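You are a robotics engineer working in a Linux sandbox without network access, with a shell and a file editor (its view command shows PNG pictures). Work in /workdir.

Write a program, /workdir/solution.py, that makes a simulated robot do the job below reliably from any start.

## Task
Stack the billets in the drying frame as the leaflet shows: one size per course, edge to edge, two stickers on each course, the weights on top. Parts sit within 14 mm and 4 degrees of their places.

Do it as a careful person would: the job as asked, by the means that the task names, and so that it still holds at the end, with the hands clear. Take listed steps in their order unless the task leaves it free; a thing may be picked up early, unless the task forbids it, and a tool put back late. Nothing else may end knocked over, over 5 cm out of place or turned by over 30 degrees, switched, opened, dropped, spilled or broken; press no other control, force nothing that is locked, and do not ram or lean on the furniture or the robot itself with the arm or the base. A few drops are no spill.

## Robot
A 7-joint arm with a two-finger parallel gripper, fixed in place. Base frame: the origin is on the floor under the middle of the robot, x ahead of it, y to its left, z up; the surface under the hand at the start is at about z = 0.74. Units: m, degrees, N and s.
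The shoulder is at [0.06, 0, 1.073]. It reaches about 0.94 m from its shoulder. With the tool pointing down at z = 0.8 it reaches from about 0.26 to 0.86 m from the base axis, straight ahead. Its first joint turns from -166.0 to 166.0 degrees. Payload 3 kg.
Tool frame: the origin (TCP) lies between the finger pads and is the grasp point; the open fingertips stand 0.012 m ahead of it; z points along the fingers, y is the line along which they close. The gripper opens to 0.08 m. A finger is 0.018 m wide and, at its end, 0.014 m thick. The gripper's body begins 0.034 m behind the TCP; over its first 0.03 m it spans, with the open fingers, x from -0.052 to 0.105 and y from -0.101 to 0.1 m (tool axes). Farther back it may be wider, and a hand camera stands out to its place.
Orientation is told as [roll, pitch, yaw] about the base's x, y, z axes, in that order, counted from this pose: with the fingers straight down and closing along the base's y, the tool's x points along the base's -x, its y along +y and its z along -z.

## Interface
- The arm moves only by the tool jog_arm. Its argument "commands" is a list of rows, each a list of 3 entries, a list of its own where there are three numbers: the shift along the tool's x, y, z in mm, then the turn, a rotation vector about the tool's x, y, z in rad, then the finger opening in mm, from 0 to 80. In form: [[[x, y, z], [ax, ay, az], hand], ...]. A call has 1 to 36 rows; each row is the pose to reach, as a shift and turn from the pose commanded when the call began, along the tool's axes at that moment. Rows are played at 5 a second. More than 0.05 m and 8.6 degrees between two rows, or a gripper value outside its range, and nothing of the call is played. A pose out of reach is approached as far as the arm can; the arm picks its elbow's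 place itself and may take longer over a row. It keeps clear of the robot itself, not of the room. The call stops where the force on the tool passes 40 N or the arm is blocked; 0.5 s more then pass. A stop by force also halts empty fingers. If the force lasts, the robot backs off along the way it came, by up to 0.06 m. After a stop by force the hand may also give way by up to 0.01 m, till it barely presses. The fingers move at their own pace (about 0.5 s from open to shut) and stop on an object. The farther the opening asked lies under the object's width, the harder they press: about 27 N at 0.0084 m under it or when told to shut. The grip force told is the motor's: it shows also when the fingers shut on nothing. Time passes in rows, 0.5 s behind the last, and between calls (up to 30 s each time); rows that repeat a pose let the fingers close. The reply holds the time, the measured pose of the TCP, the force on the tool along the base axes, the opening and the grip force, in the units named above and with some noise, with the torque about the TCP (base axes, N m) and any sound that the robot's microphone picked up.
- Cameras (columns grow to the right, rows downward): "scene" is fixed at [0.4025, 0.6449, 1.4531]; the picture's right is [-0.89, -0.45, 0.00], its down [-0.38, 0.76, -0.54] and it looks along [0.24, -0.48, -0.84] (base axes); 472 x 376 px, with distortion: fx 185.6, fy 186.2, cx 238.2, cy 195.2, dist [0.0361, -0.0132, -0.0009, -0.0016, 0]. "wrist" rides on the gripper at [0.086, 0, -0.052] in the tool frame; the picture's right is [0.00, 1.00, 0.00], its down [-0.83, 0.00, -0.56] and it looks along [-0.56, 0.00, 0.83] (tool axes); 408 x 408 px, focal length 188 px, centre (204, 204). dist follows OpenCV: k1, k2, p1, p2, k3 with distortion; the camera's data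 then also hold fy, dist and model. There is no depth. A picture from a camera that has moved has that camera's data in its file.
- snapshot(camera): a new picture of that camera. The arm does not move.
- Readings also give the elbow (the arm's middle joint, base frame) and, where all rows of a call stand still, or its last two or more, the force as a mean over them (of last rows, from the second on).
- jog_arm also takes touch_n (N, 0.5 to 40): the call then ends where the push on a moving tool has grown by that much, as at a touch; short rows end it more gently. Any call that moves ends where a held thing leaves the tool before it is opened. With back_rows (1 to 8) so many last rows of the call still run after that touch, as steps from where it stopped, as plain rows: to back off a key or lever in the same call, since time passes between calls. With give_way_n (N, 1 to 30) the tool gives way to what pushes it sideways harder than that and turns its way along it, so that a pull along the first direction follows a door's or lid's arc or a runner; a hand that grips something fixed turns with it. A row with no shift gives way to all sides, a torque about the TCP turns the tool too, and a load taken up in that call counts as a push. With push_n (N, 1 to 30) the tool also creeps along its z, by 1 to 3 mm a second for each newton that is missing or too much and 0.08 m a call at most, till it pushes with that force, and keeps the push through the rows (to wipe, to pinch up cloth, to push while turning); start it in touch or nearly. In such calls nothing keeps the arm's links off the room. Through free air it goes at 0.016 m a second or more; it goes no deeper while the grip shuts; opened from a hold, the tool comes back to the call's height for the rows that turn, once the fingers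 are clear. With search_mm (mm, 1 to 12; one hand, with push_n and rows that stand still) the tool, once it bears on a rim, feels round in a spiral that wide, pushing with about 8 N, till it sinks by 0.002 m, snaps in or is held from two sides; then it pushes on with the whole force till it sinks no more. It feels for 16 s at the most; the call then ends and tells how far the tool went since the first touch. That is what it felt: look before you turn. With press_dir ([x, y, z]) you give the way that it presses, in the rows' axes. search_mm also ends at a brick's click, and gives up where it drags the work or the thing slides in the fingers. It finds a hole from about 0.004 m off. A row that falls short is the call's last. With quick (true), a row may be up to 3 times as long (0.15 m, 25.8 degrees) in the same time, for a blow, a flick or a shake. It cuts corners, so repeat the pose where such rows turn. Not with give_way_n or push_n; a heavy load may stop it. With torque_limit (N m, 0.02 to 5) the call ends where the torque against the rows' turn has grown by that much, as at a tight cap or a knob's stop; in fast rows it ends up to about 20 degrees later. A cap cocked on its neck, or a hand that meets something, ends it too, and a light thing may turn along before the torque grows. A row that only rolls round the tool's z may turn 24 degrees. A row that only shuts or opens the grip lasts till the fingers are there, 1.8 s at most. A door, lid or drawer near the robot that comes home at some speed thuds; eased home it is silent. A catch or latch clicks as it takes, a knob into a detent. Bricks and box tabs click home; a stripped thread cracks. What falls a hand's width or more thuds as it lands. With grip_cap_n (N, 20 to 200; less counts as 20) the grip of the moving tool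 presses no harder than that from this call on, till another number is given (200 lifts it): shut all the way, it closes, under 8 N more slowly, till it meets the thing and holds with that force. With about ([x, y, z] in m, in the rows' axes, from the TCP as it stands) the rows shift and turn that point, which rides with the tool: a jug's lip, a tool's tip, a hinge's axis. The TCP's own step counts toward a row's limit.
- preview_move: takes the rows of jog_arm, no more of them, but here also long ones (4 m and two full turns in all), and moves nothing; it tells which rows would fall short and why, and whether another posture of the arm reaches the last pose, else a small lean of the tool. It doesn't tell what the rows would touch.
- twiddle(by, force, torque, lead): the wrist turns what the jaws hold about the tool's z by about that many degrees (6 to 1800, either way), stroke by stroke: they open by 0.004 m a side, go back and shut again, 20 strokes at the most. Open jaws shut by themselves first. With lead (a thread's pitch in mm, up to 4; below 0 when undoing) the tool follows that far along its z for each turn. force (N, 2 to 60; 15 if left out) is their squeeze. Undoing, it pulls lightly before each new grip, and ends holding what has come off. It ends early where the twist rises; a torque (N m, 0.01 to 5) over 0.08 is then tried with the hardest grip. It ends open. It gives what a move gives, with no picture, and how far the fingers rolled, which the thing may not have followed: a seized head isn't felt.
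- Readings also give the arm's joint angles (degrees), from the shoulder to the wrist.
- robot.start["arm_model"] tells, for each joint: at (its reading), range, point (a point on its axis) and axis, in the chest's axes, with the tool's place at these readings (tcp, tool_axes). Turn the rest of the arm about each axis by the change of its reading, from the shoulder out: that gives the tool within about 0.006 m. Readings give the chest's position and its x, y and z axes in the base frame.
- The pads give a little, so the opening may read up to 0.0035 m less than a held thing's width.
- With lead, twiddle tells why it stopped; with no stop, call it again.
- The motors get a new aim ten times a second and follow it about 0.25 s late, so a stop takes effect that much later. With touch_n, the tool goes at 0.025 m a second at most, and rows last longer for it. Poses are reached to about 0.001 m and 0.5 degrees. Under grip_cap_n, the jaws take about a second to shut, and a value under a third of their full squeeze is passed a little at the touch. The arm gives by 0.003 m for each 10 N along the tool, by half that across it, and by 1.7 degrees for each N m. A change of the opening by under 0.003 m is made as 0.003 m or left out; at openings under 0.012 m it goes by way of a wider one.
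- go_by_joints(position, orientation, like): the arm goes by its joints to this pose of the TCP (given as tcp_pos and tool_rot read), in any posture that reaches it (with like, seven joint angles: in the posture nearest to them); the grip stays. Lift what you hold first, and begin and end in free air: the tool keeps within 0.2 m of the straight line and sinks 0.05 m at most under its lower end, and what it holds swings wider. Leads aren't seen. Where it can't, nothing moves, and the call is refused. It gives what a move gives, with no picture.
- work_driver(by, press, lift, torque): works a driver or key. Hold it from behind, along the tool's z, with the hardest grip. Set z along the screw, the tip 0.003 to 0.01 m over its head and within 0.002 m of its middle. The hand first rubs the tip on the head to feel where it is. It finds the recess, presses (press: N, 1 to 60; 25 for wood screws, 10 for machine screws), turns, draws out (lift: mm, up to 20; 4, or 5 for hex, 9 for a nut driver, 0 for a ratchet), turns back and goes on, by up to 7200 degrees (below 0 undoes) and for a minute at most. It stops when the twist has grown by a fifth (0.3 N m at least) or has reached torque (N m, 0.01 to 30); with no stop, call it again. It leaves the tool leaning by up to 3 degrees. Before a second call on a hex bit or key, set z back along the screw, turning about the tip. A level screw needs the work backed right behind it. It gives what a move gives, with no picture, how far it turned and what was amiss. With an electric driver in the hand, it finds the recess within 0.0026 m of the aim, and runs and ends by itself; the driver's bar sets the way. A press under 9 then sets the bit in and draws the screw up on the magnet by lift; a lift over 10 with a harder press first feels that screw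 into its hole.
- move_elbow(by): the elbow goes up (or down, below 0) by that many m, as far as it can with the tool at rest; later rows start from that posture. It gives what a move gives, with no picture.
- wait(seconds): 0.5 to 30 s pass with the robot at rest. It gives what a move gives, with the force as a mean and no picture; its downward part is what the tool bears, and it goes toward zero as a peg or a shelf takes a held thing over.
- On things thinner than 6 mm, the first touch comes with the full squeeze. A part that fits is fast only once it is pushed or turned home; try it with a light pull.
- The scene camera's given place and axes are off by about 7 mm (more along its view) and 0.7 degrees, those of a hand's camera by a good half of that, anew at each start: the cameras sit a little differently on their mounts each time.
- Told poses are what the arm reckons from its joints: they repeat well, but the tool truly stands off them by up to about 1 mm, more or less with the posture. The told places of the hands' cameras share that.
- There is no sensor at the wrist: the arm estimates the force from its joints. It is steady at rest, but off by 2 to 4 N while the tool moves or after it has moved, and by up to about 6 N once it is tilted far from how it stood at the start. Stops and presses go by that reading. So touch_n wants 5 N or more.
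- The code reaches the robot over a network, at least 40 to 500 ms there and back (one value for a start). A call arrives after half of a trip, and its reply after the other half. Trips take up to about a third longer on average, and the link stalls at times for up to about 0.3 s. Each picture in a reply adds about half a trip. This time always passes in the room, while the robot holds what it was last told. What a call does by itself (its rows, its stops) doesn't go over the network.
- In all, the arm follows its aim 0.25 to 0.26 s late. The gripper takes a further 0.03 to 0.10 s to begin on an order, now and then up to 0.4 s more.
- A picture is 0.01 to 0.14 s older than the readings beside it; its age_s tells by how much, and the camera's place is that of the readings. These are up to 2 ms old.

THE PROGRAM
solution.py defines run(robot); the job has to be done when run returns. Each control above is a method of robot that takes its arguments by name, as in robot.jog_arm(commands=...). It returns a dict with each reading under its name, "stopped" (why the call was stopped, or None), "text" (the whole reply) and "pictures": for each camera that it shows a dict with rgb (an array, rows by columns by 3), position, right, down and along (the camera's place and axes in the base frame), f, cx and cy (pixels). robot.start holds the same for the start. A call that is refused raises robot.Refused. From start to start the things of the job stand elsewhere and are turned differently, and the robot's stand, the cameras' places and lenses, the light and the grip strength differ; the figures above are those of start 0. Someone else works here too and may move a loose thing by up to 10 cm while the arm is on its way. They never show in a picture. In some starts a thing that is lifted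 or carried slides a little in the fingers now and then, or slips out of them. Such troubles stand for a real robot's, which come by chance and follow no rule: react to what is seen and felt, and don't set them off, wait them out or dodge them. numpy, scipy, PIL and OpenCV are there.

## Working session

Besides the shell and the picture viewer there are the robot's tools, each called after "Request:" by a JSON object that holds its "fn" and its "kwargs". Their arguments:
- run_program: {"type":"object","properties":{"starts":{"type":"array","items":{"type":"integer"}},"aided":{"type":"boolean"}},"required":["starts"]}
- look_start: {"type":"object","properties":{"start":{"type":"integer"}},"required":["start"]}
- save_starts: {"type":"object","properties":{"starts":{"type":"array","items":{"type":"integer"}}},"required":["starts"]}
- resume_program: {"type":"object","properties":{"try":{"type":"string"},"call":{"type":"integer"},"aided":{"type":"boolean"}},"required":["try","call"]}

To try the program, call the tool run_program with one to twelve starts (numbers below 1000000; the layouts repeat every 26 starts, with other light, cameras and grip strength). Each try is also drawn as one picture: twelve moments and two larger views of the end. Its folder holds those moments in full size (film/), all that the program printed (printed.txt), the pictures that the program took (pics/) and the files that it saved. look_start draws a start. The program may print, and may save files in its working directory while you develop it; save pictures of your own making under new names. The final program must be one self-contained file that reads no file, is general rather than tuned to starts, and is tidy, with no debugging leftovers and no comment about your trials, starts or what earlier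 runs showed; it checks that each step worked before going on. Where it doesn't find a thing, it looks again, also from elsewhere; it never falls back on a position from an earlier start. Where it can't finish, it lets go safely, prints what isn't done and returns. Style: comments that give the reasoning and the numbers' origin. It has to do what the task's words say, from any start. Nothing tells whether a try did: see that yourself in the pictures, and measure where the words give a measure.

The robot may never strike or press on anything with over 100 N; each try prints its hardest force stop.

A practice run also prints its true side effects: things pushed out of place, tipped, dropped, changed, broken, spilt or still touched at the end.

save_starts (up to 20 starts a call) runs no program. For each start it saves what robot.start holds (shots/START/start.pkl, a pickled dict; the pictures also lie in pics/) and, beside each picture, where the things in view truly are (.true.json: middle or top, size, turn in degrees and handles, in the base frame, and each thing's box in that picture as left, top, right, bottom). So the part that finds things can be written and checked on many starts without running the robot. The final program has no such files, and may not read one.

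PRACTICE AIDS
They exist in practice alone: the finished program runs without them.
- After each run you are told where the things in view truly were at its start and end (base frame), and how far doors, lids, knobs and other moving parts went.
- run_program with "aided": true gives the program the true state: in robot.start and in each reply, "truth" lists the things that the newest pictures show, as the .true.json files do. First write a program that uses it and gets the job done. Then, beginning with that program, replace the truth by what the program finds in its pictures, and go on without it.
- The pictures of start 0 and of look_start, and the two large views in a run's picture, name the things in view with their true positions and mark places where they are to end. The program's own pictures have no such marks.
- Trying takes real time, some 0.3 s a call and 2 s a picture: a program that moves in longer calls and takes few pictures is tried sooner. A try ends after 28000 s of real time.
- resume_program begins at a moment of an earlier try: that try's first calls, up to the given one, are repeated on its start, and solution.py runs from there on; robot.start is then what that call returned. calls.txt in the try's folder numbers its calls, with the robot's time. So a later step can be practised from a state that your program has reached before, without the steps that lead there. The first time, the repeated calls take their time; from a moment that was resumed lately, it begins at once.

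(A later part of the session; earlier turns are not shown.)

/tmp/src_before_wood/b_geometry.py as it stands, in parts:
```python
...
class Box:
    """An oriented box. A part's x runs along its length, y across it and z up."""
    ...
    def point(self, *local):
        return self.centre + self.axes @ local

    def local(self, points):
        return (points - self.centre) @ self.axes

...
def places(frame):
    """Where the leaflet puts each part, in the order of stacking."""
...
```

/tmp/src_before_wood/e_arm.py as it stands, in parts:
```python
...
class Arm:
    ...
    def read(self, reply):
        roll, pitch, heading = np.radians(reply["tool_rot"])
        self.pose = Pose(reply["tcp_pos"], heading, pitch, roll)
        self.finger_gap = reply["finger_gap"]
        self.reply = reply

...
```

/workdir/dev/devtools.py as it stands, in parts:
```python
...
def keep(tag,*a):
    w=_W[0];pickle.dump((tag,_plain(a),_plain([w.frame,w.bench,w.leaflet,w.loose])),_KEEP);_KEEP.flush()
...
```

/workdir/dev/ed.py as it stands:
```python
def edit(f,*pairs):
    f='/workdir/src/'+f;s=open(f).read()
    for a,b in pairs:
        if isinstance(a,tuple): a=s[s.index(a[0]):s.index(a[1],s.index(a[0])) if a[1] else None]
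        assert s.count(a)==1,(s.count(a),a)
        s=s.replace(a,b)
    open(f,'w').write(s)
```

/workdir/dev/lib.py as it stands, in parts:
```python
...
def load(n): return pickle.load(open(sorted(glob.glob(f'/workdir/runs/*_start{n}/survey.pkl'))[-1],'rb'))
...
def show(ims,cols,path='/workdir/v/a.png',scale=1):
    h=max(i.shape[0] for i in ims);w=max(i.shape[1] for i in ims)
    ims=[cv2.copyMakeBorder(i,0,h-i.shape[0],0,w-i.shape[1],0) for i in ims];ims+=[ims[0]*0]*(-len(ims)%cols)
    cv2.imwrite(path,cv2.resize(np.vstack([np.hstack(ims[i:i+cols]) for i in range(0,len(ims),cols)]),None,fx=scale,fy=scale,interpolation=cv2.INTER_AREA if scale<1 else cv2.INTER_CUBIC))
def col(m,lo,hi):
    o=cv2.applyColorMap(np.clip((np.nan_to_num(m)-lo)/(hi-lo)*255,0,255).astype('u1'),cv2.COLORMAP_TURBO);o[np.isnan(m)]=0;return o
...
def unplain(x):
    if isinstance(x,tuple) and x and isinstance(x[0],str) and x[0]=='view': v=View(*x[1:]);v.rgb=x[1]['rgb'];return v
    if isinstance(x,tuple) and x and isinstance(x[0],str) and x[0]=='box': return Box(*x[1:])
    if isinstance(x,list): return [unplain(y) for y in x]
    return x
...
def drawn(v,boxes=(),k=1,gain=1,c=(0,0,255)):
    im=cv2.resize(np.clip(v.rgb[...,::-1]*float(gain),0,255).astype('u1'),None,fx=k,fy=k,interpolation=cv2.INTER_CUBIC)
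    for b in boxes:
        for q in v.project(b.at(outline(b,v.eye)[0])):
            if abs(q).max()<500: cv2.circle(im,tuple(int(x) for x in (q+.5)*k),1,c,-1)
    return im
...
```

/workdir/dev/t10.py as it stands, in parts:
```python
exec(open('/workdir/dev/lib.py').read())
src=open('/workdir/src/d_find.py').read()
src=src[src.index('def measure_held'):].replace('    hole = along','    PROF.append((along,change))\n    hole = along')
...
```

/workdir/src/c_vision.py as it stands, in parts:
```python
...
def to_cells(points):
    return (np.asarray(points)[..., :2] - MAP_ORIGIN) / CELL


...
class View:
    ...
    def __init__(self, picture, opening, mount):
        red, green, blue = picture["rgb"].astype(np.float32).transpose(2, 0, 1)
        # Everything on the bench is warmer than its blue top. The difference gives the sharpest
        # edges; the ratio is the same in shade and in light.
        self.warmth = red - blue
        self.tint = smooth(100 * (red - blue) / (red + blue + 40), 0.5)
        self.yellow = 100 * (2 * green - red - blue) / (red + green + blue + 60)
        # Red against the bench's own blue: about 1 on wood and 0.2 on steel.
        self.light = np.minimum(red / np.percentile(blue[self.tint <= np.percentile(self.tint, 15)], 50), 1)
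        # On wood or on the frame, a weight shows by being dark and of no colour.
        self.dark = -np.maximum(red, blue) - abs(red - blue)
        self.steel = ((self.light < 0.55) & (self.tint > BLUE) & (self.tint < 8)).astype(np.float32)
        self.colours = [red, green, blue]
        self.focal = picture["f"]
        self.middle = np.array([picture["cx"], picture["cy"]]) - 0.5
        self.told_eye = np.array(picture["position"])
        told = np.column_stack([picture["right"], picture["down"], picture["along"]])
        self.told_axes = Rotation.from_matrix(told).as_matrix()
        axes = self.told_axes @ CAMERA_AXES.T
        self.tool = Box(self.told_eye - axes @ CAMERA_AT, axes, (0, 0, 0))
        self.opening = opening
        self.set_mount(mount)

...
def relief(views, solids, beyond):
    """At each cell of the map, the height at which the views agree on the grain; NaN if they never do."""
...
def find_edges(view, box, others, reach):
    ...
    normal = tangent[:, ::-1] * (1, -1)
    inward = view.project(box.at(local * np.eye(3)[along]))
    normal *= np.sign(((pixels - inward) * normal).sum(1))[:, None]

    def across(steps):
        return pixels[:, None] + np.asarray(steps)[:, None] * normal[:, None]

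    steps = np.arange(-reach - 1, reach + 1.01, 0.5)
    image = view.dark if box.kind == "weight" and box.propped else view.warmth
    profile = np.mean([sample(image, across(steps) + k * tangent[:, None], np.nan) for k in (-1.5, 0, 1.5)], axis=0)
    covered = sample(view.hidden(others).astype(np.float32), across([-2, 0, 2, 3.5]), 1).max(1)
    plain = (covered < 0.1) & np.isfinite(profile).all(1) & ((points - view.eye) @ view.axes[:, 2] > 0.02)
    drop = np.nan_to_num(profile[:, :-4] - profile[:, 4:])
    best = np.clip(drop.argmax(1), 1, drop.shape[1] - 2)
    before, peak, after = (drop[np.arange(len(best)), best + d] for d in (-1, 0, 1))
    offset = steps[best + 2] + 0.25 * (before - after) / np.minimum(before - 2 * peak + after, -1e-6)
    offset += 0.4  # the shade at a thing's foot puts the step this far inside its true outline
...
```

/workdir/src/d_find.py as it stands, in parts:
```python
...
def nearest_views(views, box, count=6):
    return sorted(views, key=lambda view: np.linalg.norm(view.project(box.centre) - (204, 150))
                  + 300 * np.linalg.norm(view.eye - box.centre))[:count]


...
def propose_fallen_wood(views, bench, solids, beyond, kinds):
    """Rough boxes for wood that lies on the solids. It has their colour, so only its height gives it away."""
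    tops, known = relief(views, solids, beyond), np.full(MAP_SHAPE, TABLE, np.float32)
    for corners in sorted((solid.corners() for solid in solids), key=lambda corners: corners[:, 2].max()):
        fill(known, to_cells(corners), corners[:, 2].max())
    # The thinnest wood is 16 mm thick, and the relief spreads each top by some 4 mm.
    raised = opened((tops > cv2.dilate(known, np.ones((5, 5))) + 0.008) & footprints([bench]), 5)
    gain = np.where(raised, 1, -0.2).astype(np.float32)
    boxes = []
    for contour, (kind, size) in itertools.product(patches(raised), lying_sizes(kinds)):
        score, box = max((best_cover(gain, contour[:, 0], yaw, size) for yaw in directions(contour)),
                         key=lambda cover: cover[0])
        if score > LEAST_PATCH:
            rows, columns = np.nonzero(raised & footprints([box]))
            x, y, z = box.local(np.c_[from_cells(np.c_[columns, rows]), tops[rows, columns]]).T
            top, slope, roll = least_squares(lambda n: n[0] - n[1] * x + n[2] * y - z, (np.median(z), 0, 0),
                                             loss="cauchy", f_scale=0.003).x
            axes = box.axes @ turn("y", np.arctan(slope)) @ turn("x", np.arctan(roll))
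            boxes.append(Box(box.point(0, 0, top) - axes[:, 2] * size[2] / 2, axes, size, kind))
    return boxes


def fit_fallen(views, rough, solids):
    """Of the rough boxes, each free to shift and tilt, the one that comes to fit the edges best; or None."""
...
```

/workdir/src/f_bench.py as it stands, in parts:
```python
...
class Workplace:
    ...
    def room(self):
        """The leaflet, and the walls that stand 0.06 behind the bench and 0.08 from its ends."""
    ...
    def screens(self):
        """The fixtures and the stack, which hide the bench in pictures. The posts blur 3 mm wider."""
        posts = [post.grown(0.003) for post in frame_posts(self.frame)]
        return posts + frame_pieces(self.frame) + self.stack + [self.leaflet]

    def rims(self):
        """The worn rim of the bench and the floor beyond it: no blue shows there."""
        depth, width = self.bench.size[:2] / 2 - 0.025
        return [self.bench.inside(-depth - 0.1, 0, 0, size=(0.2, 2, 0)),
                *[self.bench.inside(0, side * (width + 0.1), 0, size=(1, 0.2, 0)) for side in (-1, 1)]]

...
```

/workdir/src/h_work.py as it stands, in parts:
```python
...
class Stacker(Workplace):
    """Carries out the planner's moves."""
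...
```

Request:
{"fn": "run_program", "kwargs": {"starts": [0,3,9,13,21,24], "aided": true}}

```text
start 0: the program ran to its end; ended at 3017 s after 1419 calls; force stops 1, the hardest at 40 N; side effects: none; picture: runs/047_start0/film.png
truly, at the start (base frame, m): drying frame middle [0.529, 0.06, 0.83], turned -91.0 degrees; short square billet middle [0.404, 0.327, 0.755], turned -94.0 degrees; short square billet middle [0.424, 0.486, 0.755], turned -88.0 degrees; short square billet middle [0.457, -0.205, 0.755], turned -87.0 degrees; short square billet middle [0.439, -0.355, 0.755], turned -90.0 degrees; short square billet middle [0.412, -0.542, 0.755], turned -81.0 degrees; short sticker middle [0.656, 0.343, 0.748], turned 139.0 degrees; short sticker middle [0.63, -0.21, 0.748], turned 1.0 degrees; short narrow billet middle [0.402, 0.405, 0.752], turned -90.0 degrees; short narrow billet middle [0.462, 0.652, 0.752], turned -86.0 degrees; short narrow billet middle [0.436, -0.139, 0.752], turned -88.0 degrees; short narrow billet middle [0.527, -0.416, 0.752], turned -91.0 degrees; short sticker middle [0.691, 0.486, 0.748], turned 93.0 degrees; short sticker middle [0.8, -0.298, 0.748], turned -177.0 degrees; short wide billet middle [0.31, 0.105, 0.749], turned 7.0 degrees; short wide billet middle [0.479, 0.57, 0.749], turned -89.0 degrees
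truly, at the end (base frame, m): drying frame middle [0.529, 0.06, 0.83], turned -91.0 degrees; short square billet middle [0.531, 0.129, 0.785], turned -91.0 degrees; short sticker middle [0.405, 0.158, 0.82], turned 171.0 degrees; short narrow billet middle [0.528, -0.009, 0.828], turned 90.0 degrees; short narrow billet middle [0.532, 0.079, 0.828], turned 90.0 degrees; short narrow billet middle [0.531, 0.123, 0.828], turned -90.0 degrees; short narrow billet middle [0.531, 0.035, 0.828], turned -90.0 degrees; short sticker middle [0.414, 0.064, 0.848], turned 15.0 degrees; short sticker middle [0.8, -0.298, 0.748], turned -177.0 degrees; short wide billet middle [0.31, 0.105, 0.749], turned 8.0 degrees; short wide billet middle [0.479, 0.57, 0.749], turned -89.0 degrees; short sticker middle [0.427, 0.078, 0.897], turned 2.0 degrees; short sticker middle [0.628, 0.058, 0.808], turned 179.0 degrees; steel weight middle [0.364, 0.318, 0.747], turned 135.0 degrees; steel weight middle [0.7, 0.205, 0.747], turned -89.0 degrees
Looking again: a square billet is not where it was
Looking again: the fingers did not meet the weight's top
Looking again: a weight is not where it was
Looking again: the part slipped out of the fingers
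Looking again: the part slipped out of the fingers
Looking again: a fallen part was not found, and it may lie on the stack
Looking again: a fallen part was not found, and it may lie on the stack
Looking again: the part did not come to rest where it should
Looking again: the hand came down on something
Looking again: a fallen part was not found, and it may lie on the stack
Looking again: the part slipped out of the fingers
Looking again: a fallen part was not found, and it may lie on the stack
Looking again: the part slipped out of the fingers
Not done. Still to be stacked: {'sticker': 4, 'wide billet': 3, 'weight': 2}

start 3: the program ran to its end; ended at 2339 s after 1188 calls; force stops 0; side effects: none; picture: runs/047_start3/film.png
truly, at the start (base frame, m): drying frame middle [0.479, 0.009, 0.83], turned 175.0 degrees; short square billet middle [0.4, 0.288, 0.755], turned -88.0 degrees; short square billet middle [0.427, 0.436, 0.755], turned -91.0 degrees; short square billet middle [0.46, -0.238, 0.755], turned -96.0 degrees; short square billet middle [0.424, -0.401, 0.755], turned -87.0 degrees; short square billet middle [0.452, -0.573, 0.755], turned 99.0 degrees; short sticker middle [0.632, 0.315, 0.748], turned -6.0 degrees; short sticker middle [0.64, -0.259, 0.748], turned 3.0 degrees; short narrow billet middle [0.414, 0.362, 0.752], turned -87.0 degrees; short narrow billet middle [0.461, 0.612, 0.752], turned 79.0 degrees; short narrow billet middle [0.443, -0.162, 0.752], turned -92.0 degrees; short narrow billet middle [0.447, -0.477, 0.752], turned -85.0 degrees; short sticker middle [0.688, 0.331, 0.748], turned -1.0 degrees; short sticker middle [0.84, -0.306, 0.748], turned -93.0 degrees; short wide billet middle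 [0.431, 0.191, 0.749], turned -95.0 degrees; short wide billet middle [0.44, 0.513, 0.749], turned -90.0 degrees
truly, at the end (base frame, m): drying frame middle [0.479, 0.009, 0.83], turned 175.0 degrees; short square billet middle [0.44, 0.011, 0.785], turned 175.0 degrees; short square billet middle [0.51, 0.004, 0.785], turned 175.0 degrees; short square billet middle [0.406, 0.015, 0.785], turned -5.0 degrees; short square billet middle [0.476, 0.012, 0.785], turned -5.0 degrees; short square billet middle [0.546, 0.007, 0.785], turned 175.0 degrees; short sticker middle [0.473, -0.091, 0.808], turned -93.0 degrees; short sticker middle [0.485, 0.108, 0.808], turned 85.0 degrees; short narrow billet middle [0.374, 0.283, 0.752], turned -45.0 degrees; short narrow billet middle [0.461, 0.612, 0.752], turned 79.0 degrees; short narrow billet middle [0.413, -0.583, 0.752], turned -90.0 degrees; short narrow billet middle [0.447, -0.477, 0.752], turned -85.0 degrees; short sticker middle [0.688, 0.331, 0.748], turned -1.0 degrees; short sticker middle [0.84, -0.306, 0.748], turned -93.0 degrees; short wide billet middle [0.704, -0.219, 0.749], turned -180.0 degrees; short wide billet middle [0.44, 0.513, 0.749], turned -90.0 degrees
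Looking again: the wide billet lies too close to the frame for this move
Looking again: the part slipped out of the fingers
Looking again: the part did not come to rest where it should
Looking again: the part did not come to rest where it should
Looking again: the part did not come to rest where it should
Looking again: the part did not come to rest where it should
Looking again: the part did not come to rest where it should
Looking again: the part did not come to rest where it should
Looking again: the part slipped out of the fingers
Looking again: a fallen part was not found, and it may lie on the stack
Not done. Still to be stacked: {'sticker': 5, 'narrow billet': 4, 'wide billet': 3, 'weight': 2}

start 9: the program ran to its end; ended at 1926 s after 1016 calls; force stops 0; side effects: none; picture: runs/047_start9/film.png
truly, at the start (base frame, m): drying frame middle [0.461, -0.246, 0.83], turned -140.0 degrees; short square billet middle [0.602, 0.023, 0.755], turned -134.0 degrees; short square billet middle [0.758, 0.05, 0.755], turned -139.0 degrees; short square billet middle [0.276, -0.428, 0.755], turned -137.0 degrees; short square billet middle [0.13, -0.499, 0.755], turned -133.0 degrees; short square billet middle [-0.01, -0.603, 0.755], turned -126.0 degrees; short sticker middle [0.749, -0.15, 0.748], turned -43.0 degrees; short sticker middle [0.283, -0.755, 0.748], turned -11.0 degrees; short narrow billet middle [0.637, 0.075, 0.752], turned -135.0 degrees; short narrow billet middle [0.817, 0.239, 0.752], turned 45.0 degrees; short narrow billet middle [0.308, -0.343, 0.752], turned -135.0 degrees; short narrow billet middle [0.077, -0.54, 0.752], turned -135.0 degrees; short sticker middle [0.781, -0.185, 0.748], turned -44.0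 degrees; short sticker middle [0.403, -0.569, 0.748], turned -52.0 degrees; short wide billet middle [0.572, -0.073, 0.749], turned -141.0 degrees; short wide billet middle [0.859, 0.095, 0.749], turned 45.0 degrees
truly, at the end (base frame, m): drying frame middle [0.461, -0.246, 0.83], turned -140.0 degrees; short square billet middle [0.46, -0.246, 0.785], turned 40.0 degrees; short square billet middle [0.515, -0.203, 0.785], turned 40.0 degrees; short square billet middle [0.406, -0.291, 0.785], turned -140.0 degrees; short square billet middle [0.434, -0.27, 0.785], turned -140.0 degrees; short square billet middle [0.488, -0.226, 0.785], turned -140.0 degrees; short sticker middle [0.75, -0.15, 0.748], turned -43.0 degrees; short sticker middle [-0.059, -0.609, 0.748], turned 45.0 degrees; short narrow billet middle [0.637, 0.075, 0.752], turned -135.0 degrees; short narrow billet middle [0.817, 0.239, 0.752], turned 45.0 degrees; short narrow billet middle [0.734, 0.097, 0.752], turned 45.0 degrees; short narrow billet middle [0.077, -0.54, 0.752], turned -135.0 degrees; short sticker middle [0.781, -0.185, 0.748], turned -44.0 degrees; short sticker middle [0.452, -0.152, 0.812], turned 55.0 degrees; short wide billet middle [0.572, -0.073, 0.749], turned -141.0 degrees; short wide billet middle [0.859, 0.095, 0.749], turned 45.0 degrees
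Looking again: the part slipped out of the fingers
Looking again: the part did not come to rest where it should
Looking again: a fallen part was not found, and it may lie on the stack
Looking again: a fallen part was not found, and it may lie on the stack
Looking again: the part did not come to rest where it should
Looking again: a fallen part was not found, and it may lie on the stack
Looking again: the part did not come to rest where it should
Looking again: the part did not come to rest where it should
Looking again: the part did not come to rest where it should
Not done. Still to be stacked: {'sticker': 6, 'narrow billet': 4, 'wide billet': 3, 'weight': 2}

start 13: the program ran to its end; ended at 2999 s after 1590 calls; force stops 0; side effects: none; picture: runs/047_start13/film.png
truly, at the start (base frame, m): drying frame middle [0.363, 0.309, 0.83], turned -129.0 degrees; short square billet middle [0.181, 0.493, 0.755], turned -46.0 degrees; short square billet middle [0.078, 0.609, 0.755], turned -52.0 degrees; short square billet middle [0.52, 0.11, 0.755], turned 137.0 degrees; short square billet middle [0.644, -0.001, 0.755], turned -51.0 degrees; short square billet middle [0.91, -0.025, 0.755], turned 140.0 degrees; short sticker middle [0.324, 0.64, 0.748], turned 53.0 degrees; short sticker middle [0.79, 0.292, 0.748], turned -142.0 degrees; short narrow billet middle [0.116, 0.532, 0.752], turned 138.0 degrees; short narrow billet middle [-0.039, 0.762, 0.752], turned -58.0 degrees; short narrow billet middle [0.503, 0.182, 0.752], turned -45.0 degrees; short narrow billet middle [0.739, -0.031, 0.752], turned -45.0 degrees; short sticker middle [0.209, 0.822, 0.748], turned 49.0 degrees; short sticker middle [0.575, 0.397, 0.748],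 turned -141.0 degrees; short wide billet middle [0.245, 0.443, 0.749], turned -48.0 degrees; short wide billet middle [0.024, 0.676, 0.749], turned -41.0 degrees
truly, at the end (base frame, m): drying frame middle [0.363, 0.309, 0.83], turned -129.0 degrees; short square billet middle [0.403, 0.364, 0.785], turned -129.0 degrees; short sticker middle [0.441, 0.247, 0.808], turned -39.0 degrees; short narrow billet middle [0.32, 0.258, 0.828], turned -129.0 degrees; short narrow billet middle [0.374, 0.327, 0.828], turned 51.0 degrees; short narrow billet middle [0.346, 0.293, 0.828], turned 51.0 degrees; short narrow billet middle [0.402, 0.361, 0.828], turned -129.0 degrees; short sticker middle [0.442, 0.25, 0.848], turned -37.0 degrees; short sticker middle [0.544, 0.352, 0.748], turned -170.0 degrees; short wide billet middle [0.674, 0.028, 0.749], turned 132.0 degrees; short wide billet middle [0.024, 0.676, 0.749], turned -41.0 degrees; short wide billet middle [0.608, 0.075, 0.749], turned -45.0 degrees; short sticker middle [0.284, 0.373, 0.848], turned -39.0 degrees; short sticker middle [0.786, 0.31, 0.748], turned -132.0 degrees; steel weight middle [0.505, 0.559, 0.747], turned -41.0 degrees; steel weight middle [0.608, 0.541, 0.747], turned 135.0 degrees
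Looking again: the part slipped out of the fingers
Looking again: the part slipped out of the fingers
Looking again: the part slipped out of the fingers
Looking again: the part slipped out of the fingers
Looking again: the part slipped out of the fingers
Looking again: a fallen part was not found, and it may lie on the stack
Looking again: the part did not come to rest where it should
Looking again: the part did not come to rest where it should
Looking again: a fallen part was not found, and it may lie on the stack
Looking again: a fallen part was not found, and it may lie on the stack
Looking again: a fallen part was not found, and it may lie on the stack
Looking again: a fallen part was not found, and it may lie on the stack
Looking again: a fallen part was not found, and it may lie on the stack
Not done. Still to be stacked: {'sticker': 3, 'wide billet': 3, 'weight': 2}

start 21: the program ran to its end; ended at 3436 s after 1501 calls; force stops 0; side effects: none; picture: runs/047_start21/film.png
truly, at the start (base frame, m): drying frame middle [0.422, 0.356, 0.83], turned -44.0 degrees; short square billet middle [0.179, 0.508, 0.755], turned -45.0 degrees; short square billet middle [0.094, 0.627, 0.755], turned -46.0 degrees; short square billet middle [0.546, 0.123, 0.755], turned -44.0 degrees; short square billet middle [0.649, 0.005, 0.755], turned -39.0 degrees; short square billet middle [0.85, -0.078, 0.755], turned 140.0 degrees; short sticker middle [0.271, 0.713, 0.748], turned 45.0 degrees; short sticker middle [0.745, 0.195, 0.748], turned 52.0 degrees; short narrow billet middle [0.129, 0.561, 0.752], turned -51.0 degrees; short narrow billet middle [-0.065, 0.735, 0.752], turned -57.0 degrees; short narrow billet middle [0.548, 0.239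, 0.752], turned -47.0 degrees; short narrow billet middle [0.803, 0.004, 0.752], turned -36.0 degrees; short sticker middle [0.346, 0.716, 0.748], turned 51.0 degrees; short sticker middle [0.708, 0.336, 0.748], turned -129.0 degrees; short wide billet middle [0.215, 0.431, 0.749], turned 134.0 degrees; short wide billet middle [0.038, 0.673, 0.749], turned -47.0 degrees
truly, at the end (base frame, m): drying frame middle [0.422, 0.356, 0.83], turned -44.0 degrees; short square billet middle [0.4, 0.385, 0.785], turned -44.0 degrees; short square billet middle [0.446, 0.332, 0.785], turned -44.0 degrees; short square billet middle [0.372, 0.406, 0.785], turned -44.0 degrees; short square billet middle [0.422, 0.358, 0.785], turned -44.0 degrees; short square billet middle [0.473, 0.309, 0.785], turned 136.0 degrees; short narrow billet middle [0.375, 0.405, 0.828], turned -44.0 degrees; short narrow billet middle [0.439, 0.344, 0.828], turned -44.0 degrees; short narrow billet middle [0.47, 0.313, 0.828], turned -44.0 degrees; short narrow billet middle [0.406, 0.374, 0.828], turned -44.0 degrees; short wide billet middle [0.384, 0.397, 0.874], turned -45.0 degrees; short wide billet middle [0.467, 0.316, 0.874], turned 135.0 degrees; short wide billet middle [0.425, 0.355, 0.874], turned -45.0 degrees; short sticker middle [0.401, 0.691, 0.748], turned 25.0 degrees; steel weight middle [-0.03, 0.492, 0.747], turned 135.0 degrees; steel weight middle [0.381, 0.113, 0.747], turned -46.0 degrees
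Looking again: the part slipped out of the fingers
Looking again: the part slipped out of the fingers
Looking again: the part slipped out of the fingers
Looking again: a fallen part was not found, and it may lie on the stack
Looking again: a fallen part was not found, and it may lie on the stack
Looking again: no sticker was found that the hand can get at
Looking again: a fallen part was not found, and it may lie on the stack
Looking again: no sticker was found that the hand can get at
Looking again: a fallen part was not found, and it may lie on the stack
Looking again: a fallen part was not found, and it may lie on the stack
Looking again: no sticker was found that the hand can get at
Looking again: a fallen part was not found, and it may lie on the stack
Looking again: a fallen part was not found, and it may lie on the stack
Looking again: the part did not come to rest where it should
Looking again: a fallen part was not found, and it may lie on the stack
Not done. Still to be stacked: {'sticker': 2, 'weight': 2}

start 24: the program ran to its end; ended at 4718 s after 2462 calls; force stops 0; side effects: none; picture: runs/047_start24/film.png
truly, at the start (base frame, m): drying frame middle [0.562, 0.1, 0.83], turned -94.0 degrees; short square billet middle [0.475, 0.38, 0.755], turned -88.0 degrees; short square billet middle [0.459, 0.532, 0.755], turned -90.0 degrees; short square billet middle [0.495, -0.162, 0.755], turned -91.0 degrees; short square billet middle [0.489, -0.305, 0.755], turned -90.0 degrees; short square billet middle [0.492, -0.473, 0.755], turned -73.0 degrees; short sticker middle [0.671, 0.431, 0.748], turned 2.0 degrees; short sticker middle [0.68, -0.151, 0.748], turned -1.0 degrees; short narrow billet middle [0.499, 0.465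, 0.752], turned -90.0 degrees; short narrow billet middle [0.528, 0.713, 0.752], turned -80.0 degrees; short narrow billet middle [0.472, -0.087, 0.752], turned -88.0 degrees; short narrow billet middle [0.504, -0.368, 0.752], turned -93.0 degrees; short sticker middle [0.725, 0.399, 0.748], turned -5.0 degrees; short sticker middle [0.732, -0.106, 0.748], turned 5.0 degrees; short wide billet middle [0.47, 0.302, 0.749], turned -92.0 degrees; short wide billet middle [0.543, 0.607, 0.749], turned -95.0 degrees
truly, at the end (base frame, m): drying frame middle [0.562, 0.1, 0.83], turned -94.0 degrees; short square billet middle [0.562, 0.091, 0.785], turned 86.0 degrees; short square billet middle [0.459, 0.532, 0.755], turned -90.0 degrees; short square billet middle [0.557, 0.018, 0.785], turned -94.0 degrees; short square billet middle [0.56, 0.053, 0.785], turned -94.0 degrees; short square billet middle [0.462, 0.39, 0.757], turned 78.0 degrees; short sticker middle [0.671, 0.431, 0.748], turned 2.0 degrees; short sticker middle [0.68, -0.151, 0.748], turned -1.0 degrees; short narrow billet middle [0.499, 0.465, 0.752], turned -90.0 degrees; short narrow billet middle [0.528, 0.713, 0.752], turned -80.0 degrees; short narrow billet middle [0.472, -0.087, 0.752], turned -88.0 degrees; short narrow billet middle [0.504, -0.368, 0.752], turned -93.0 degrees; short sticker middle [0.323, -0.428, 0.748], turned -180.0 degrees; short sticker middle [0.732, -0.106, 0.748], turned 5.0 degrees; short wide billet middle [0.47, 0.302, 0.749], turned -92.0 degrees; short wide billet middle [0.543, 0.607, 0.749], turned -95.0 degrees
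Looking again: the part slipped out of the fingers
Looking again: the part slipped out of the fingers
Not done. Still to be stacked: {'square billet': 2, 'sticker': 6, 'narrow billet': 4, 'wide billet': 3, 'weight': 2}
```

```bash
cd /workdir; for s in 0 3 9; do echo "== $s"; python - <<E
import re
L=open('runs/047_start$s/log.txt').read().split('\n')
k=next(i for i,l in enumerate(L) if 'DROP' in l)
out=[]
for l in L[k:]:
    if l.startswith('survey'):
        out.append('S '+' '.join(re.findall(r"^survey (\{.*?\})",l)+re.findall(r'fallen (.*?\) \(.*?\) \w+ \w+)',l))+(' best %.2f'%max(map(float,re.findall(r'\) ([\d.]+)(?= fit| fallen|$)',l))) if ' fit' in l else ''))
    elif l.startswith('TROUBLE'): out.append('T '+l[8:40])
    else: out.append(l[:34]+' '+' '.join(re.findall(r'DROP.*?\)|STOP \(.*?\)|HALT.{30}|grip [\d.]+',l)))
print('\n'.join(o for o in out if o.startswith(('S','T')) or 'DROP' in o or 'carry' in o or 'drag' in o or 'STOP' in o)[:3300])
E
done
```

```text
== 0
9 stack nar (462 651) 0 t1115 see  grip 43.9 DROP near narrow billet (32.8 143.8 249.0)
T the part slipped out of the fing
S {'narrow billet': 1}
S {'narrow billet': 1} narrow billet 44.0 (31.4 244.1 27.2) (-8.5 -0.56 1.3) False False best 0.96
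9 carry nar (564 302) -1 t1255 see grip 43.9
S {}
10 drag nar (436 -139) 12 t1462 se 
11 stack sti (656 340) 14 t1580 se grip 24.5 DROP over sticker (-107.2 28.1 236.5)
T the part slipped out of the fing
S {'sticker': 1}
S {'sticker': 1} best 0.36
T a fallen part was not found, and
S {'sticker': 1}
S {'sticker': 1} best 0.37
T a fallen part was not found, and
S {'sticker': 1}
S {'sticker': 1} sticker 25.0 (166.7 167.9 16.9) (91.3 0.96 47.1) False False best 0.73
11 carry sti (691 485) 7 t1979 see grip 24.5
11 carry wei (406 332) 0 t2056 see grip 24.8
11 carry sti (795 334) -14 t2103 s grip 24.5
11 stack sti (362 -372) 14 t2146 s grip 24.5 STOP (-0.14 -0.30 4.3) STOP (0.16 -0.10 4.3)
T the part did not come to rest wh
S {'sticker': 1}
S {'sticker': 1} sticker 25.0 (-151.2 236.4 11.2) (136.1 -1.4 50.3) False False best 0.83
11 carry sti (356 426) 0 t2320 see grip 24.5
11 carry wid (310 103) 14 t2393 se STOP (-0.87 0.73 32.7) STOP (-0.47 1.0 34.4)
T the hand came down on something 
S {'sticker': 1}
S {'sticker': 1} best 0.00
T a fallen part was not found, and
S {'sticker': 1}
S {'sticker': 1} sticker 25.0 (271.8 -352.0 19.1) (94.2 -1.1 34.7) False False best 0.64
11 stack sti (364 -373) 22 t2645 s grip 24.5 DROP over sticker (-94.1 0.36 216.0)
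T the part slipped out of the fing
S {'sticker': 2}
S {'sticker': 2} best 0.35
T a fallen part was not found, and
S {'sticker': 2}
S {'sticker': 2} sticker 25.0 (274.2 -353.2 10.0) (-86.3 -1.3 -32.0) False False best 0.73
11 stack sti (397 -471) 14 t2947 s grip 24.5 DROP over sticker (-102.1 23.1 237.5)
T the part slipped out of the fing
== 3
6 stack sti (631 313) 14 t672 see  grip 24.1 DROP over sticker (99.6 0.50 211.8)
T the part slipped out of the fing
S {'sticker': 1}
S {'sticker': 1} sticker 25.0 (-336.2 182.4 14.5) (-176.8 -0.21 39.7) False False best 0.70
6 carry sti (790 334) -7 t796 see  grip 24.1
6 carry nar (404 278) 0 t865 see ( grip 43.6
6 carry nar (413 361) 0 t909 see ( grip 43.6
6 stack sti (380 434) 14 t951 see  grip 24.1 STOP (0.28 1.1 3.8) STOP (0.38 0.73 3.8)
T the part did not come to rest wh
S {'sticker': 1}
S {'sticker': 1} sticker 25.0 (19.4 -107.0 14.6) (-179.8 1.2 -37.3) False False best 0.97
6 stack sti (379 432) 14 t1094 see grip 24.1 STOP (0.78 -0.47 3.4) STOP (0.78 -0.37 3.4)
T the part did not come to rest wh
S {'sticker': 1}
S {'sticker': 1} sticker 25.0 (-335.9 181.8 15.6) (-176.7 -0.43 41.1) False False best 0.71
6 stack sti (379 433) 22 t1277 see grip 24.1 STOP (-0.52 0.09 3.2) STOP (-0.32 -0.01 3.2)
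T the part did not come to rest wh
S {'sticker': 1}
S {'sticker': 1} sticker 25.0 (-336.4 181.9 14.0) (-176.8 -0.28 37.4) False False best 0.75
6 drag wei (777 62) 12 t1455 see ( 
6 carry wei (728 74) -7 t1515 see  grip 24.8
6 carry wei (501 310) 0 t1558 see  grip 24.8
6 carry wei (542 321) 0 t1598 see  grip 24.8
6 stack sti (379 431) 22 t1641 see grip 24.1 STOP (-0.12 -0.21 3.2) STOP (-0.12 -0.21 3.2)
T the part did not come to rest wh
S {'sticker': 1}
S {'sticker': 1} sticker 25.0 (-334.7 182.1 17.3) (-176.8 -0.15 45.2) False False best 0.66
6 stack sti (378 432) 0 t1800 see  grip 24.1 STOP (-0.06 0.13 2.7) STOP (-0.06 0.13 2.7)
T the part did not come to rest wh
S {'sticker': 1}
S {'sticker': 1} sticker 25.0 (-336.2 182.0 15.0) (3.4 0.68 -40.7) False False best 0.71
6 stack sti (378 432) 0 t1976 see  grip 24.1 STOP (-0.36 -0.87 3.8) STOP (-0.26 -0.87 3.8)
T the part did not come to rest wh
S {'sticker': 1}
S {'sticker': 1} sticker 25.0 (-336.5 182.0 14.1) (3.2 0.26 -37.7) False False best 0.70
6 stack sti (379 429) 14 t2152 see grip 24.1 DROP over sticker (96.2 -37.9 219.0)
T the part slipped out of the fing
S {'sticker': 2}
S {'sticker': 2} best 0.28
T a fallen part was not found, and
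== 9
5 stack sti (402 -569) 14 t470 see grip 24.6 DROP over sticker (-93.9 33.1 225.1)
T the part slipped out of the fing
S {'sticker': 1}
S {'sticker': 1} sticker 25.0 (263.7 -240.9 26.4) (95.3 -1.5 45.4) False False best 0.62
5 carry wid (213 -464) 0 t584 see  grip 57.7
5 carry wei (258 -393) 7 t648 see  grip 25.0
5 drag nar (308 -342) 12 t686 see  
5 carry nar (288 -363) 14 t714 see grip 44.1
5 carry wid (174 -424) 0 t757 see  grip 57.7
5 stack sti (748 -150) 14 t797 see grip 24.6 STOP (-0.13 0.01 14.5) STOP (-0.03 0.21 14.4)
T the part did not come to rest wh
S {'sticker': 1}
S {'sticker': 1} best 0.56
T a fallen part was not found, and
S {'sticker': 1}
S {'sticker': 1} best 0.58
T a fallen part was not found, and
S {'sticker': 1}
S {'sticker': 1} sticker 25.0 (104.7 280.9 11.7) (-83.6 -2.8 -78.1) False False best 0.65
5 stack sti (447 -610) 14 t1150 se grip 24.6 STOP (0.57 0.21 14.4) STOP (0.47 0.21 14.4)
T the part did not come to rest wh
S {'sticker': 1}
S {'sticker': 1} best 0.00
T a fallen part was not found, and
S {'sticker': 1}
S {'sticker': 1} sticker 25.0 (266.3 -241.5 24.1) (96.0 -2.2 42.7) False False best 0.61
5 carry sti (283 -754) 0 t1437 see grip 24.6
5 carry sti (312 -500) 0 t1506 see grip 24.6
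5 stack sti (-59 -608) 14 t1547 se grip 24.6 STOP (0.17 -0.09 15.2) STOP (0.17 0.21 15.1)
T the part did not come to rest wh
S {'sticker': 1}
S {'sticker': 1} sticker 25.0 (275.8 -242.7 13.6) (95.5 -1.3 48.5) False False best 0.60
5 stack sti (-57 -607) 22 t1682 se grip 24.6 STOP (0.16 -0.20 11.8) STOP (0.16 -0.10 11.8)
T the part did not come to rest wh
S {'sticker': 1}
S {'sticker': 1} sticker 25.0 (-54.8 -628.8 23.1) (5.1 0.27 51.4) False False best 0.66
5 stack sti (749 -150) 22 t1847 se grip 24.6 STOP (-0.14 -0.70 11.8) STOP (-0.14 -0.60 11.6)
T the part did not come to rest wh
```

```bash
cd /workdir && cat > dev/lg.py <<'E'
import re,sys
for r in sys.argv[2:]:
    print('==',r);L=open(f'runs/{r}/log.txt').read().split('\n')
    k=next((i for i,l in enumerate(L) if 'DROP' in l),0)
    out=[]
    for l in L[k:]:
        if l.startswith('survey'):
            s='S '+' '.join(re.findall(r"^survey \{(.*?)\}",l)+re.findall(r'fallen (.*?\) \(.*?\) \w+ \w+)',l))+(' best %.2f'%max(map(float,re.findall(r'\) ([\d.]+)(?= fit| fallen|$)',l))) if ' fit' in l else '')
            if out and out[-1][0]=='S': out.pop()
            out.append(s)
        elif l.startswith('TROUBLE'):
            if 'slipped' not in l: out.append('T '+l[8:40])
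        elif out and (out[-1][0]=='S' or 'DROP' in l or 'STOP' in l or 'HALT' in l) or not out: out.append(' '.join(l.split()[:6])+' '+' '.join(re.findall(r'DROP.*?\)|STOP \(.*?\)|HALT.{30}|grip [\d.]+',l)))
    print('\n'.join(out)[:int(sys.argv[1])])
E
python dev/lg.py 1500 047_start13 047_start21 047_start24; tail -c 700 runs/047_start24/log.txt
```

```text
== 047_start13
7 stack nar (115 532) 0 grip 43.8 DROP over narrow billet (-4.4 -74.3 244.3)
S 'narrow billet': 1 narrow billet 44.0 (-8.4 -74.3 86.3) (178.2 -0.15 1.7) False False best 0.79
7 carry nar (309 256) 0 grip 44.0
S 
7 stack nar (104 476) 0 grip 43.8 DROP travel narrow billet (-226.8 -20.1 249.6)
S 'narrow billet': 1 narrow billet 44.0 (-245.5 -30.9 43.4) (-36.8 -12.2 10.6) False False best 0.89
7 carry nar (152 439) 12 grip 43.8
S 
7 stack nar (105 477) 7 grip 43.8
9 stack nar (739 -30) 0 grip 43.8 DROP travel narrow billet (473.5 -10.5 250.6)
S 
9 drag nar (836 -68) 12 
S 
9 stack nar (-39 762) 0 grip 43.8
12 stack sti (599 416) 14 grip 24.2 DROP travel sticker (114.2 146.9 249.4)
S 
12 drag sti (208 821) 12 
12 stack sti (216 718) 14 grip 24.2 DROP over sticker (98.6 1.9 250.3)
S 'sticker': 1 best 0.18
T a fallen part was not found, and
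S 'sticker': 1 sticker 25.0 (-21.8 274.1 14.7) (-180.0 -2.5 72.0) False False best 0.79
12 drag sti (837 370) -28 
12 stack sti (786 311) 14 grip 24.2 STOP (-0.71 -0.13 2.5) STOP (-0.21 0.27 2.6)
T the part did not come to rest wh
S 'sticker': 1 sticker 25.0 (-20.9 277.3 11.8) (-179.0 -3.6 77.3) False False best 0.75
12 stack sti (784 310) 0 grip 24.3 STOP (1.1 -0.46 3.4) STOP (0.96 -0.46 3.4)
T the part did not come to rest wh
S 'sticker': 1 best 0.58
T a fallen part was not found, and
S 'sticker': 1 best 0.27
T a fallen part was not found, and
S 'sticker': 1 best 0.57
T a fallen part was not found, and
S 'sticker': 1 best 0.23
T a fallen part 
== 047_start21
3 stack squ (95 627) 0 grip 34.9 DROP over square billet (0.81 39.5 118.4)
S 'square billet': 1 square billet 35.0 (0.34 39.3 45.5) (177.7 -0.33 0.15) False True best 0.91
4 stack squ (848 -78) -7 grip 34.9
8 stack nar (802 2) 0 grip 43.9 DROP over narrow billet (-25.7 -12.4 154.9)
S 'narrow billet': 1 narrow billet 44.0 (-26.8 -12.5 86.5) (-179.6 -0.52 1.1) False True best 0.95
9 stack nar (-63 735) 0 grip 43.9
11 stack sti (272 712) 14 grip 24.6 DROP near sticker (-100.1 -1.6 248.0)
S 'sticker': 1 best 0.21
T a fallen part was not found, and
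S 'sticker': 1 best 0.00
T a fallen part was not found, and
S 'sticker': 1 sticker 25.0 (-291.7 -279.2 20.0) (68.3 -0.35 -36.9) False False best 0.69
11 stack sti (347 715) 14 grip 24.6
T no sticker was found that the ha
S 'sticker': 1 best 0.00
T a fallen part was not found, and
S 'sticker': 1 sticker 25.0 (-292.7 -279.1 20.5) (-111.0 -0.50 40.5) False False best 0.65
T no sticker was found that the ha
S 'sticker': 1 best 0.00
T a fallen part was not found, and
S 'sticker': 1 best 0.00
T a fallen part was not found, and
S 'sticker': 1 sticker 25.0 (-292.2 -278.9 19.6) (-111.9 0.10 38.3) False False best 0.68
T no sticker was found that the ha
S 'sticker': 1 best 0.00
T a fallen part was not found, and
S 'sticker': 1 best 0.31
T a fallen part was not found, and
S 'sticker': 1 sticker 16.0 (220.1 -395.4 14.9) (-91.2 0.88 17.5) False False best 0.78
16 drag sti (428 764) 25 
16 stack sti (399 689) 0 grip 24.6 STOP (-0.28 0.64 4.6) STOP (-
== 047_start24
2 stack squ (474 378) 0 grip 35.0 DROP near square billet (-2.5 31.0 249.6)
S 'square billet': 1 square billet 35.0 (-3.3 29.0 44.4) (-165.9 -0.25 -3.9) False False best 0.92
2 carry squ (560 126) 0 grip 35.0
S 
2 stack squ (463 387) 0 grip 35.0
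3 stack squ (491 -473) 0 grip 34.7 DROP near square billet (16.8 9.6 250.2)
S 'square billet': 1 square billet 30.0 (11.6 52.0 47.6) (5.2 0.20 0.24) False False best 0.89
3 carry squ (577 148) 0 grip 30.0
S 
3 carry squ (464 388) 0 grip 29.7
S 
3 carry squ (462 388) 0 grip 30.0
S 
3 carry squ (467 383) 0 grip 30.0
S 
3 carry squ (463 387) 7 grip 29.7
S 
3 carry squ (462 388) 7 grip 30.0
S 
3 carry squ (467 383) 0 grip 30.0
S 
3 carry squ (467 383) 7 grip 30.0
S 
3 carry squ (462 388) -7 grip 29.7
S 
3 carry squ (462 388) -7 grip 30.0
S 
3 carry squ (462 388) 14 grip 29.7
S 
3 carry squ (466 383) 7 grip 30.0
S 
3 carry squ (463 388) 14 grip 30.0
S 
3 carry squ (461 388) -14 grip 29.7
S 
3 carry squ (462 387) -14 grip 30.0
S 
3 carry squ (467 383) -7 grip 30.0
S 
3 carry squ (466 383) -7 grip 30.0
S 
3 carry squ (466 382) 14 grip 29.7
S 
3 carry squ (467 382) 14 grip 29.7
S 
3 carry squ (467 382) -14 grip 30.0
S 
3 carry squ (461 388) 0 grip 29.7
S 
3 carry squ (468 382) -14 grip 29.7
S 
3 carry squ (466 382) 0 grip 29.7
S 
3 carry squ (467 382) 0 grip 30.0
S 
3 carry squ (466 383) 0 grip 30.0
S 
3 carry squ (463 388) 0 grip 29.7
S 
3 carry squ (467 383) 0 grip 30.0
S 
3 carry squ (462 388) 0 grip 30.0
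S 
3 carry squ (466 383) 22 grip 2
9.7 23.1 down (0.30 0.43 0.67) frame (-0.05 0.20) 0.03 418 0.86
survey {} ()
3 carry squ (467 383) 7 t4344 see (-0.29 0.16) 0.05 1.0 see (0.35 -0.38) 0.02 1.0 grip 30.0 23.2 down (-0.18 0.09 -0.06) frame (-0.12 0.29) -0.00 412 0.86
survey {} ()
3 carry squ (467 383) 7 t4447 see (0.88 0.30) 0.04 1.0 see (-0.35 0.82) -0.02 1.0 grip 30.0 23.0 down (0.12 0.19 -0.06) frame (-0.11 0.30) -0.06 414 0.89
survey {} ()
3 carry squ (467 383) -7 t4559 see (-0.24 0.03) 0.00 1.0 see (0.01 -0.13) 0.00 1.0 grip 30.0 23.1 down (-0.12 -0.00 -0.56) frame (-0.04 0.02) 0.04 413 0.88
survey {} ()
3 carry squ (467 383) -7 t4664 see (0.43 0.13) 0.08 1.0 see (0.25 0.74) -0.01 1.0 grip 30.0 23.0 down (-0.58 0.23 0.04)
```

```bash
cd /workdir && cat > dev/t49.py <<'E'
exec(open('/workdir/dev/lib.py').read())
import os
exec(open('/workdir/dev/devtools.py').read().split('_LOG')[0])
def note(*a): print(*map(_f,a))
def case(run,k):
    f=f'/tmp/case_{run}_{k}.pkl'
    if not os.path.exists(f):
        h=open(f'/workdir/runs/{run}/keep.pkl','rb');n=-1
        while n<k:
            r=pickle.load(h);n+=r[0]=='missing'
        pickle.dump(r,open(f,'wb'))
    t,a,W=pickle.load(open(f,'rb'));(V,loose,stack),W=unplain(a),unplain(W)
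    w=Stacker.__new__(Stacker);w.frame,w.bench,w.leaflet=W[:3];w.loose,w.stack=loose,stack;w.mount=a[0][0][3]
    return w,V
CASES=[('047_start0',1),('047_start3',0),('047_start9',0),('047_start13',2),('047_start21',2)]
if __name__=='__main__':
    ims=[]
    for run,k in CASES:
        w,V=case(run,k);solids,beyond=w.screens()+w.loose,w.rims()+w.room()
        T=relief(V,solids,beyond);np.save(f'/tmp/T_{run}_{k}.npy',T)
        c=to_cells(w.frame.centre).astype(int);roi=np.s_[c[1]-102:c[1]+102,c[0]-102:c[0]+102];top=w.stack[-1].top
        ims+=[drawn(nearest_views(V,w.stack[-1],1)[0]),cv2.resize(col(T[roi],top-.04,top+.04),None,fx=2,fy=2)]
    show(ims[::2]+ims[1::2],5,scale=.8)
E
time python dev/t49.py
```

```text
real	3m6.110s
user	4m5.565s
sys	0m9.020s
```

View /workdir/v/a.png

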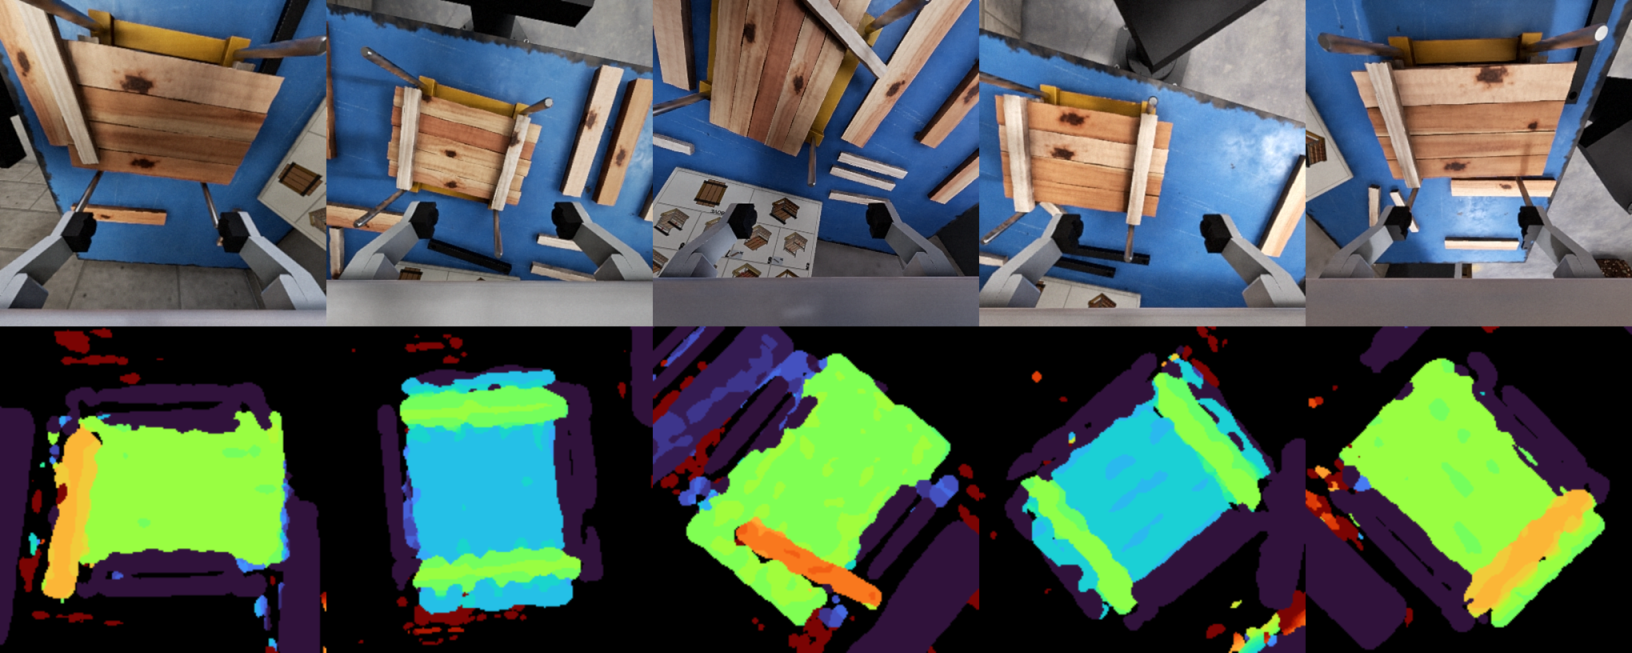

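```bash
cd /workdir && cat > /tmp/e4.py <<'E'
exec(open('/workdir/dev/ed.py').read())
edit('c_vision.py',
('''        # On wood or on the frame, a weight shows by being dark and of no colour.
        self.dark = -np.maximum(red, blue) - abs(red - blue)
''','''        # On billets or on the frame, a weight shows by being dark and of no colour, a sticker by being pale.
        self.on_wood = {"weight": -np.maximum(red, blue) - abs(red - blue), "sticker": np.minimum(red, blue)}
'''),
('''view.dark if box.kind == "weight" and box.propped else view.warmth''','''view.on_wood.get(box.kind, view.warmth) if box.propped else view.warmth'''))
edit('d_find.py',
('''            boxes.append(Box(box.point(0, 0, top) - axes[:, 2] * size[2] / 2, axes, size, kind))
''','''            if abs(roll) < 0.5:  # a single edge of something else gives a strip that rolls by 35 degrees or more
                boxes.append(Box(box.point(0, 0, top) - axes[:, 2] * size[2] / 2, axes, size, kind))
'''))
E
python /tmp/e4.py; cat > dev/t50.py <<'E'
import sys
src=open('/workdir/dev/t49.py').read();exec(src[:src.index("if __name__")])
_relief=relief;ims=[]
for run,k in eval(sys.argv[1]) if len(sys.argv)>1 else CASES:
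    w,V=case(run,k);solids,beyond=w.screens()+w.loose,w.rims()+w.room();f=f'/tmp/T_{run}_{k}.npy'
    if not os.path.exists(f): np.save(f,_relief(V,solids,beyond))
    relief=lambda *a: np.load(f)
    kinds=list(Counter(p.kind for p in places(w.frame)[len(w.stack):])-Counter(p.kind for p in w.loose))
    print(run,k,kinds);_n=note;note=lambda *a: _n(*a) if a[-1]>.3 else 0
    R=propose_fallen_wood(V,w.bench,solids,beyond,kinds);p=fit_fallen(V,R,solids);note=_n
    if p: note(len(R),w.frame.local(p.centre)*1e3,p.size*1e3,Rotation.from_matrix(w.frame.axes.T@p.axes).as_euler('ZYX',True))
    p=p or min(R,key=lambda b:np.linalg.norm(b.centre-w.frame.centre))
    ims+=[drawn(v,[p],c=(0,255,0)) for v in nearest_views(V,p,2)]
show(ims[::2]+ims[1::2],len(ims)//2,scale=4/max(len(ims)//2,4))
E
time python dev/t50.py
```

```text
047_start0 1 ['sticker']
 fit sti 25.0 (410.6 94.1 845.2) (410.4 90.4 856.3) (0.90 7.0) 0.70
 fit sti 16.0 (410.1 86.5 840.9) (412.1 91.7 857.7) (-4.4 -3.3) 0.52
2 (-119.1 29.4 116.3) (192.0 25.0 16.0) (-79.3 7.3 -6.7)
047_start3 0 ['sticker']
 fit sti 25.0 (386.2 -17.1 789.5) (402.9 -5.9 798.0) (-7.1 -5.8) 0.68
 fit sti 16.0 (386.5 -17.9 785.3) (405.7 -5.3 803.6) (-4.7 -3.1) 0.65
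 fit sti 25.0 (469.7 -94.8 804.9) (471.2 -91.9 806.3) (-4.9 -0.08) 0.86
 fit sti 25.0 (455.9 -91.9 805.1) (471.4 -91.9 806.3) (-3.0 0.26) 0.86
8 (100.2 1.3 66.3) (192.0 25.0 16.0) (-88.4 -0.14 -1.1)
047_start9 0 ['sticker']
 fit sti 16.0 (901.7 -16.8 756.9) (890.3 10.8 793.5) (15.5 7.2) 0.66
 fit sti 16.0 (337.6 -241.2 815.0) (332.8 -241.8 815.5) (-4.9 -14.1) 0.32
 fit sti 25.0 (451.5 -154.4 813.1) (452.3 -151.4 815.7) (5.1 0.10) 0.41
 fit sti 16.0 (450.6 -152.8 808.8) (452.8 -151.4 810.5) (0.78 -0.28) 0.81
 fit sti 25.0 (449.9 -138.3 813.5) (451.6 -151.5 821.4) (-12.6 -2.7) 0.43
 fit sti 16.0 (449.9 -138.2 809.1) (452.5 -151.5 810.7) (-17.3 1.1) 0.73
 fit sti 25.0 (251.5 -762.1 803.8) (271.5 -794.0 761.8) (1.4 10.3) 0.60
11 (-77.7 53.7 70.5) (192.0 16.0 25.0) (-102.0 -0.31 0.75)
047_start13 2 ['sticker']
 fit sti 25.0 (439.4 244.4 845.5) (441.7 249.7 846.8) (1.4 0.29) 0.93
 fit sti 16.0 (441.6 239.3 840.3) (441.5 246.7 845.1) (-0.51 5.0) 0.72
2 (98.8 2.7 106.8) (192.0 25.0 16.0) (91.9 -0.02 4.2)
047_start21 2 ['sticker']
 fit sti 25.0 (495.8 430.2 845.6) (495.1 426.7 845.0) (-1.4 -0.11) 0.81
6 (-101.3 2.8 105.0) (192.0 25.0 16.0) (-90.2 0.10 -1.3)
real	0m12.832s
user	0m12.276s
sys	0m0.727s
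```

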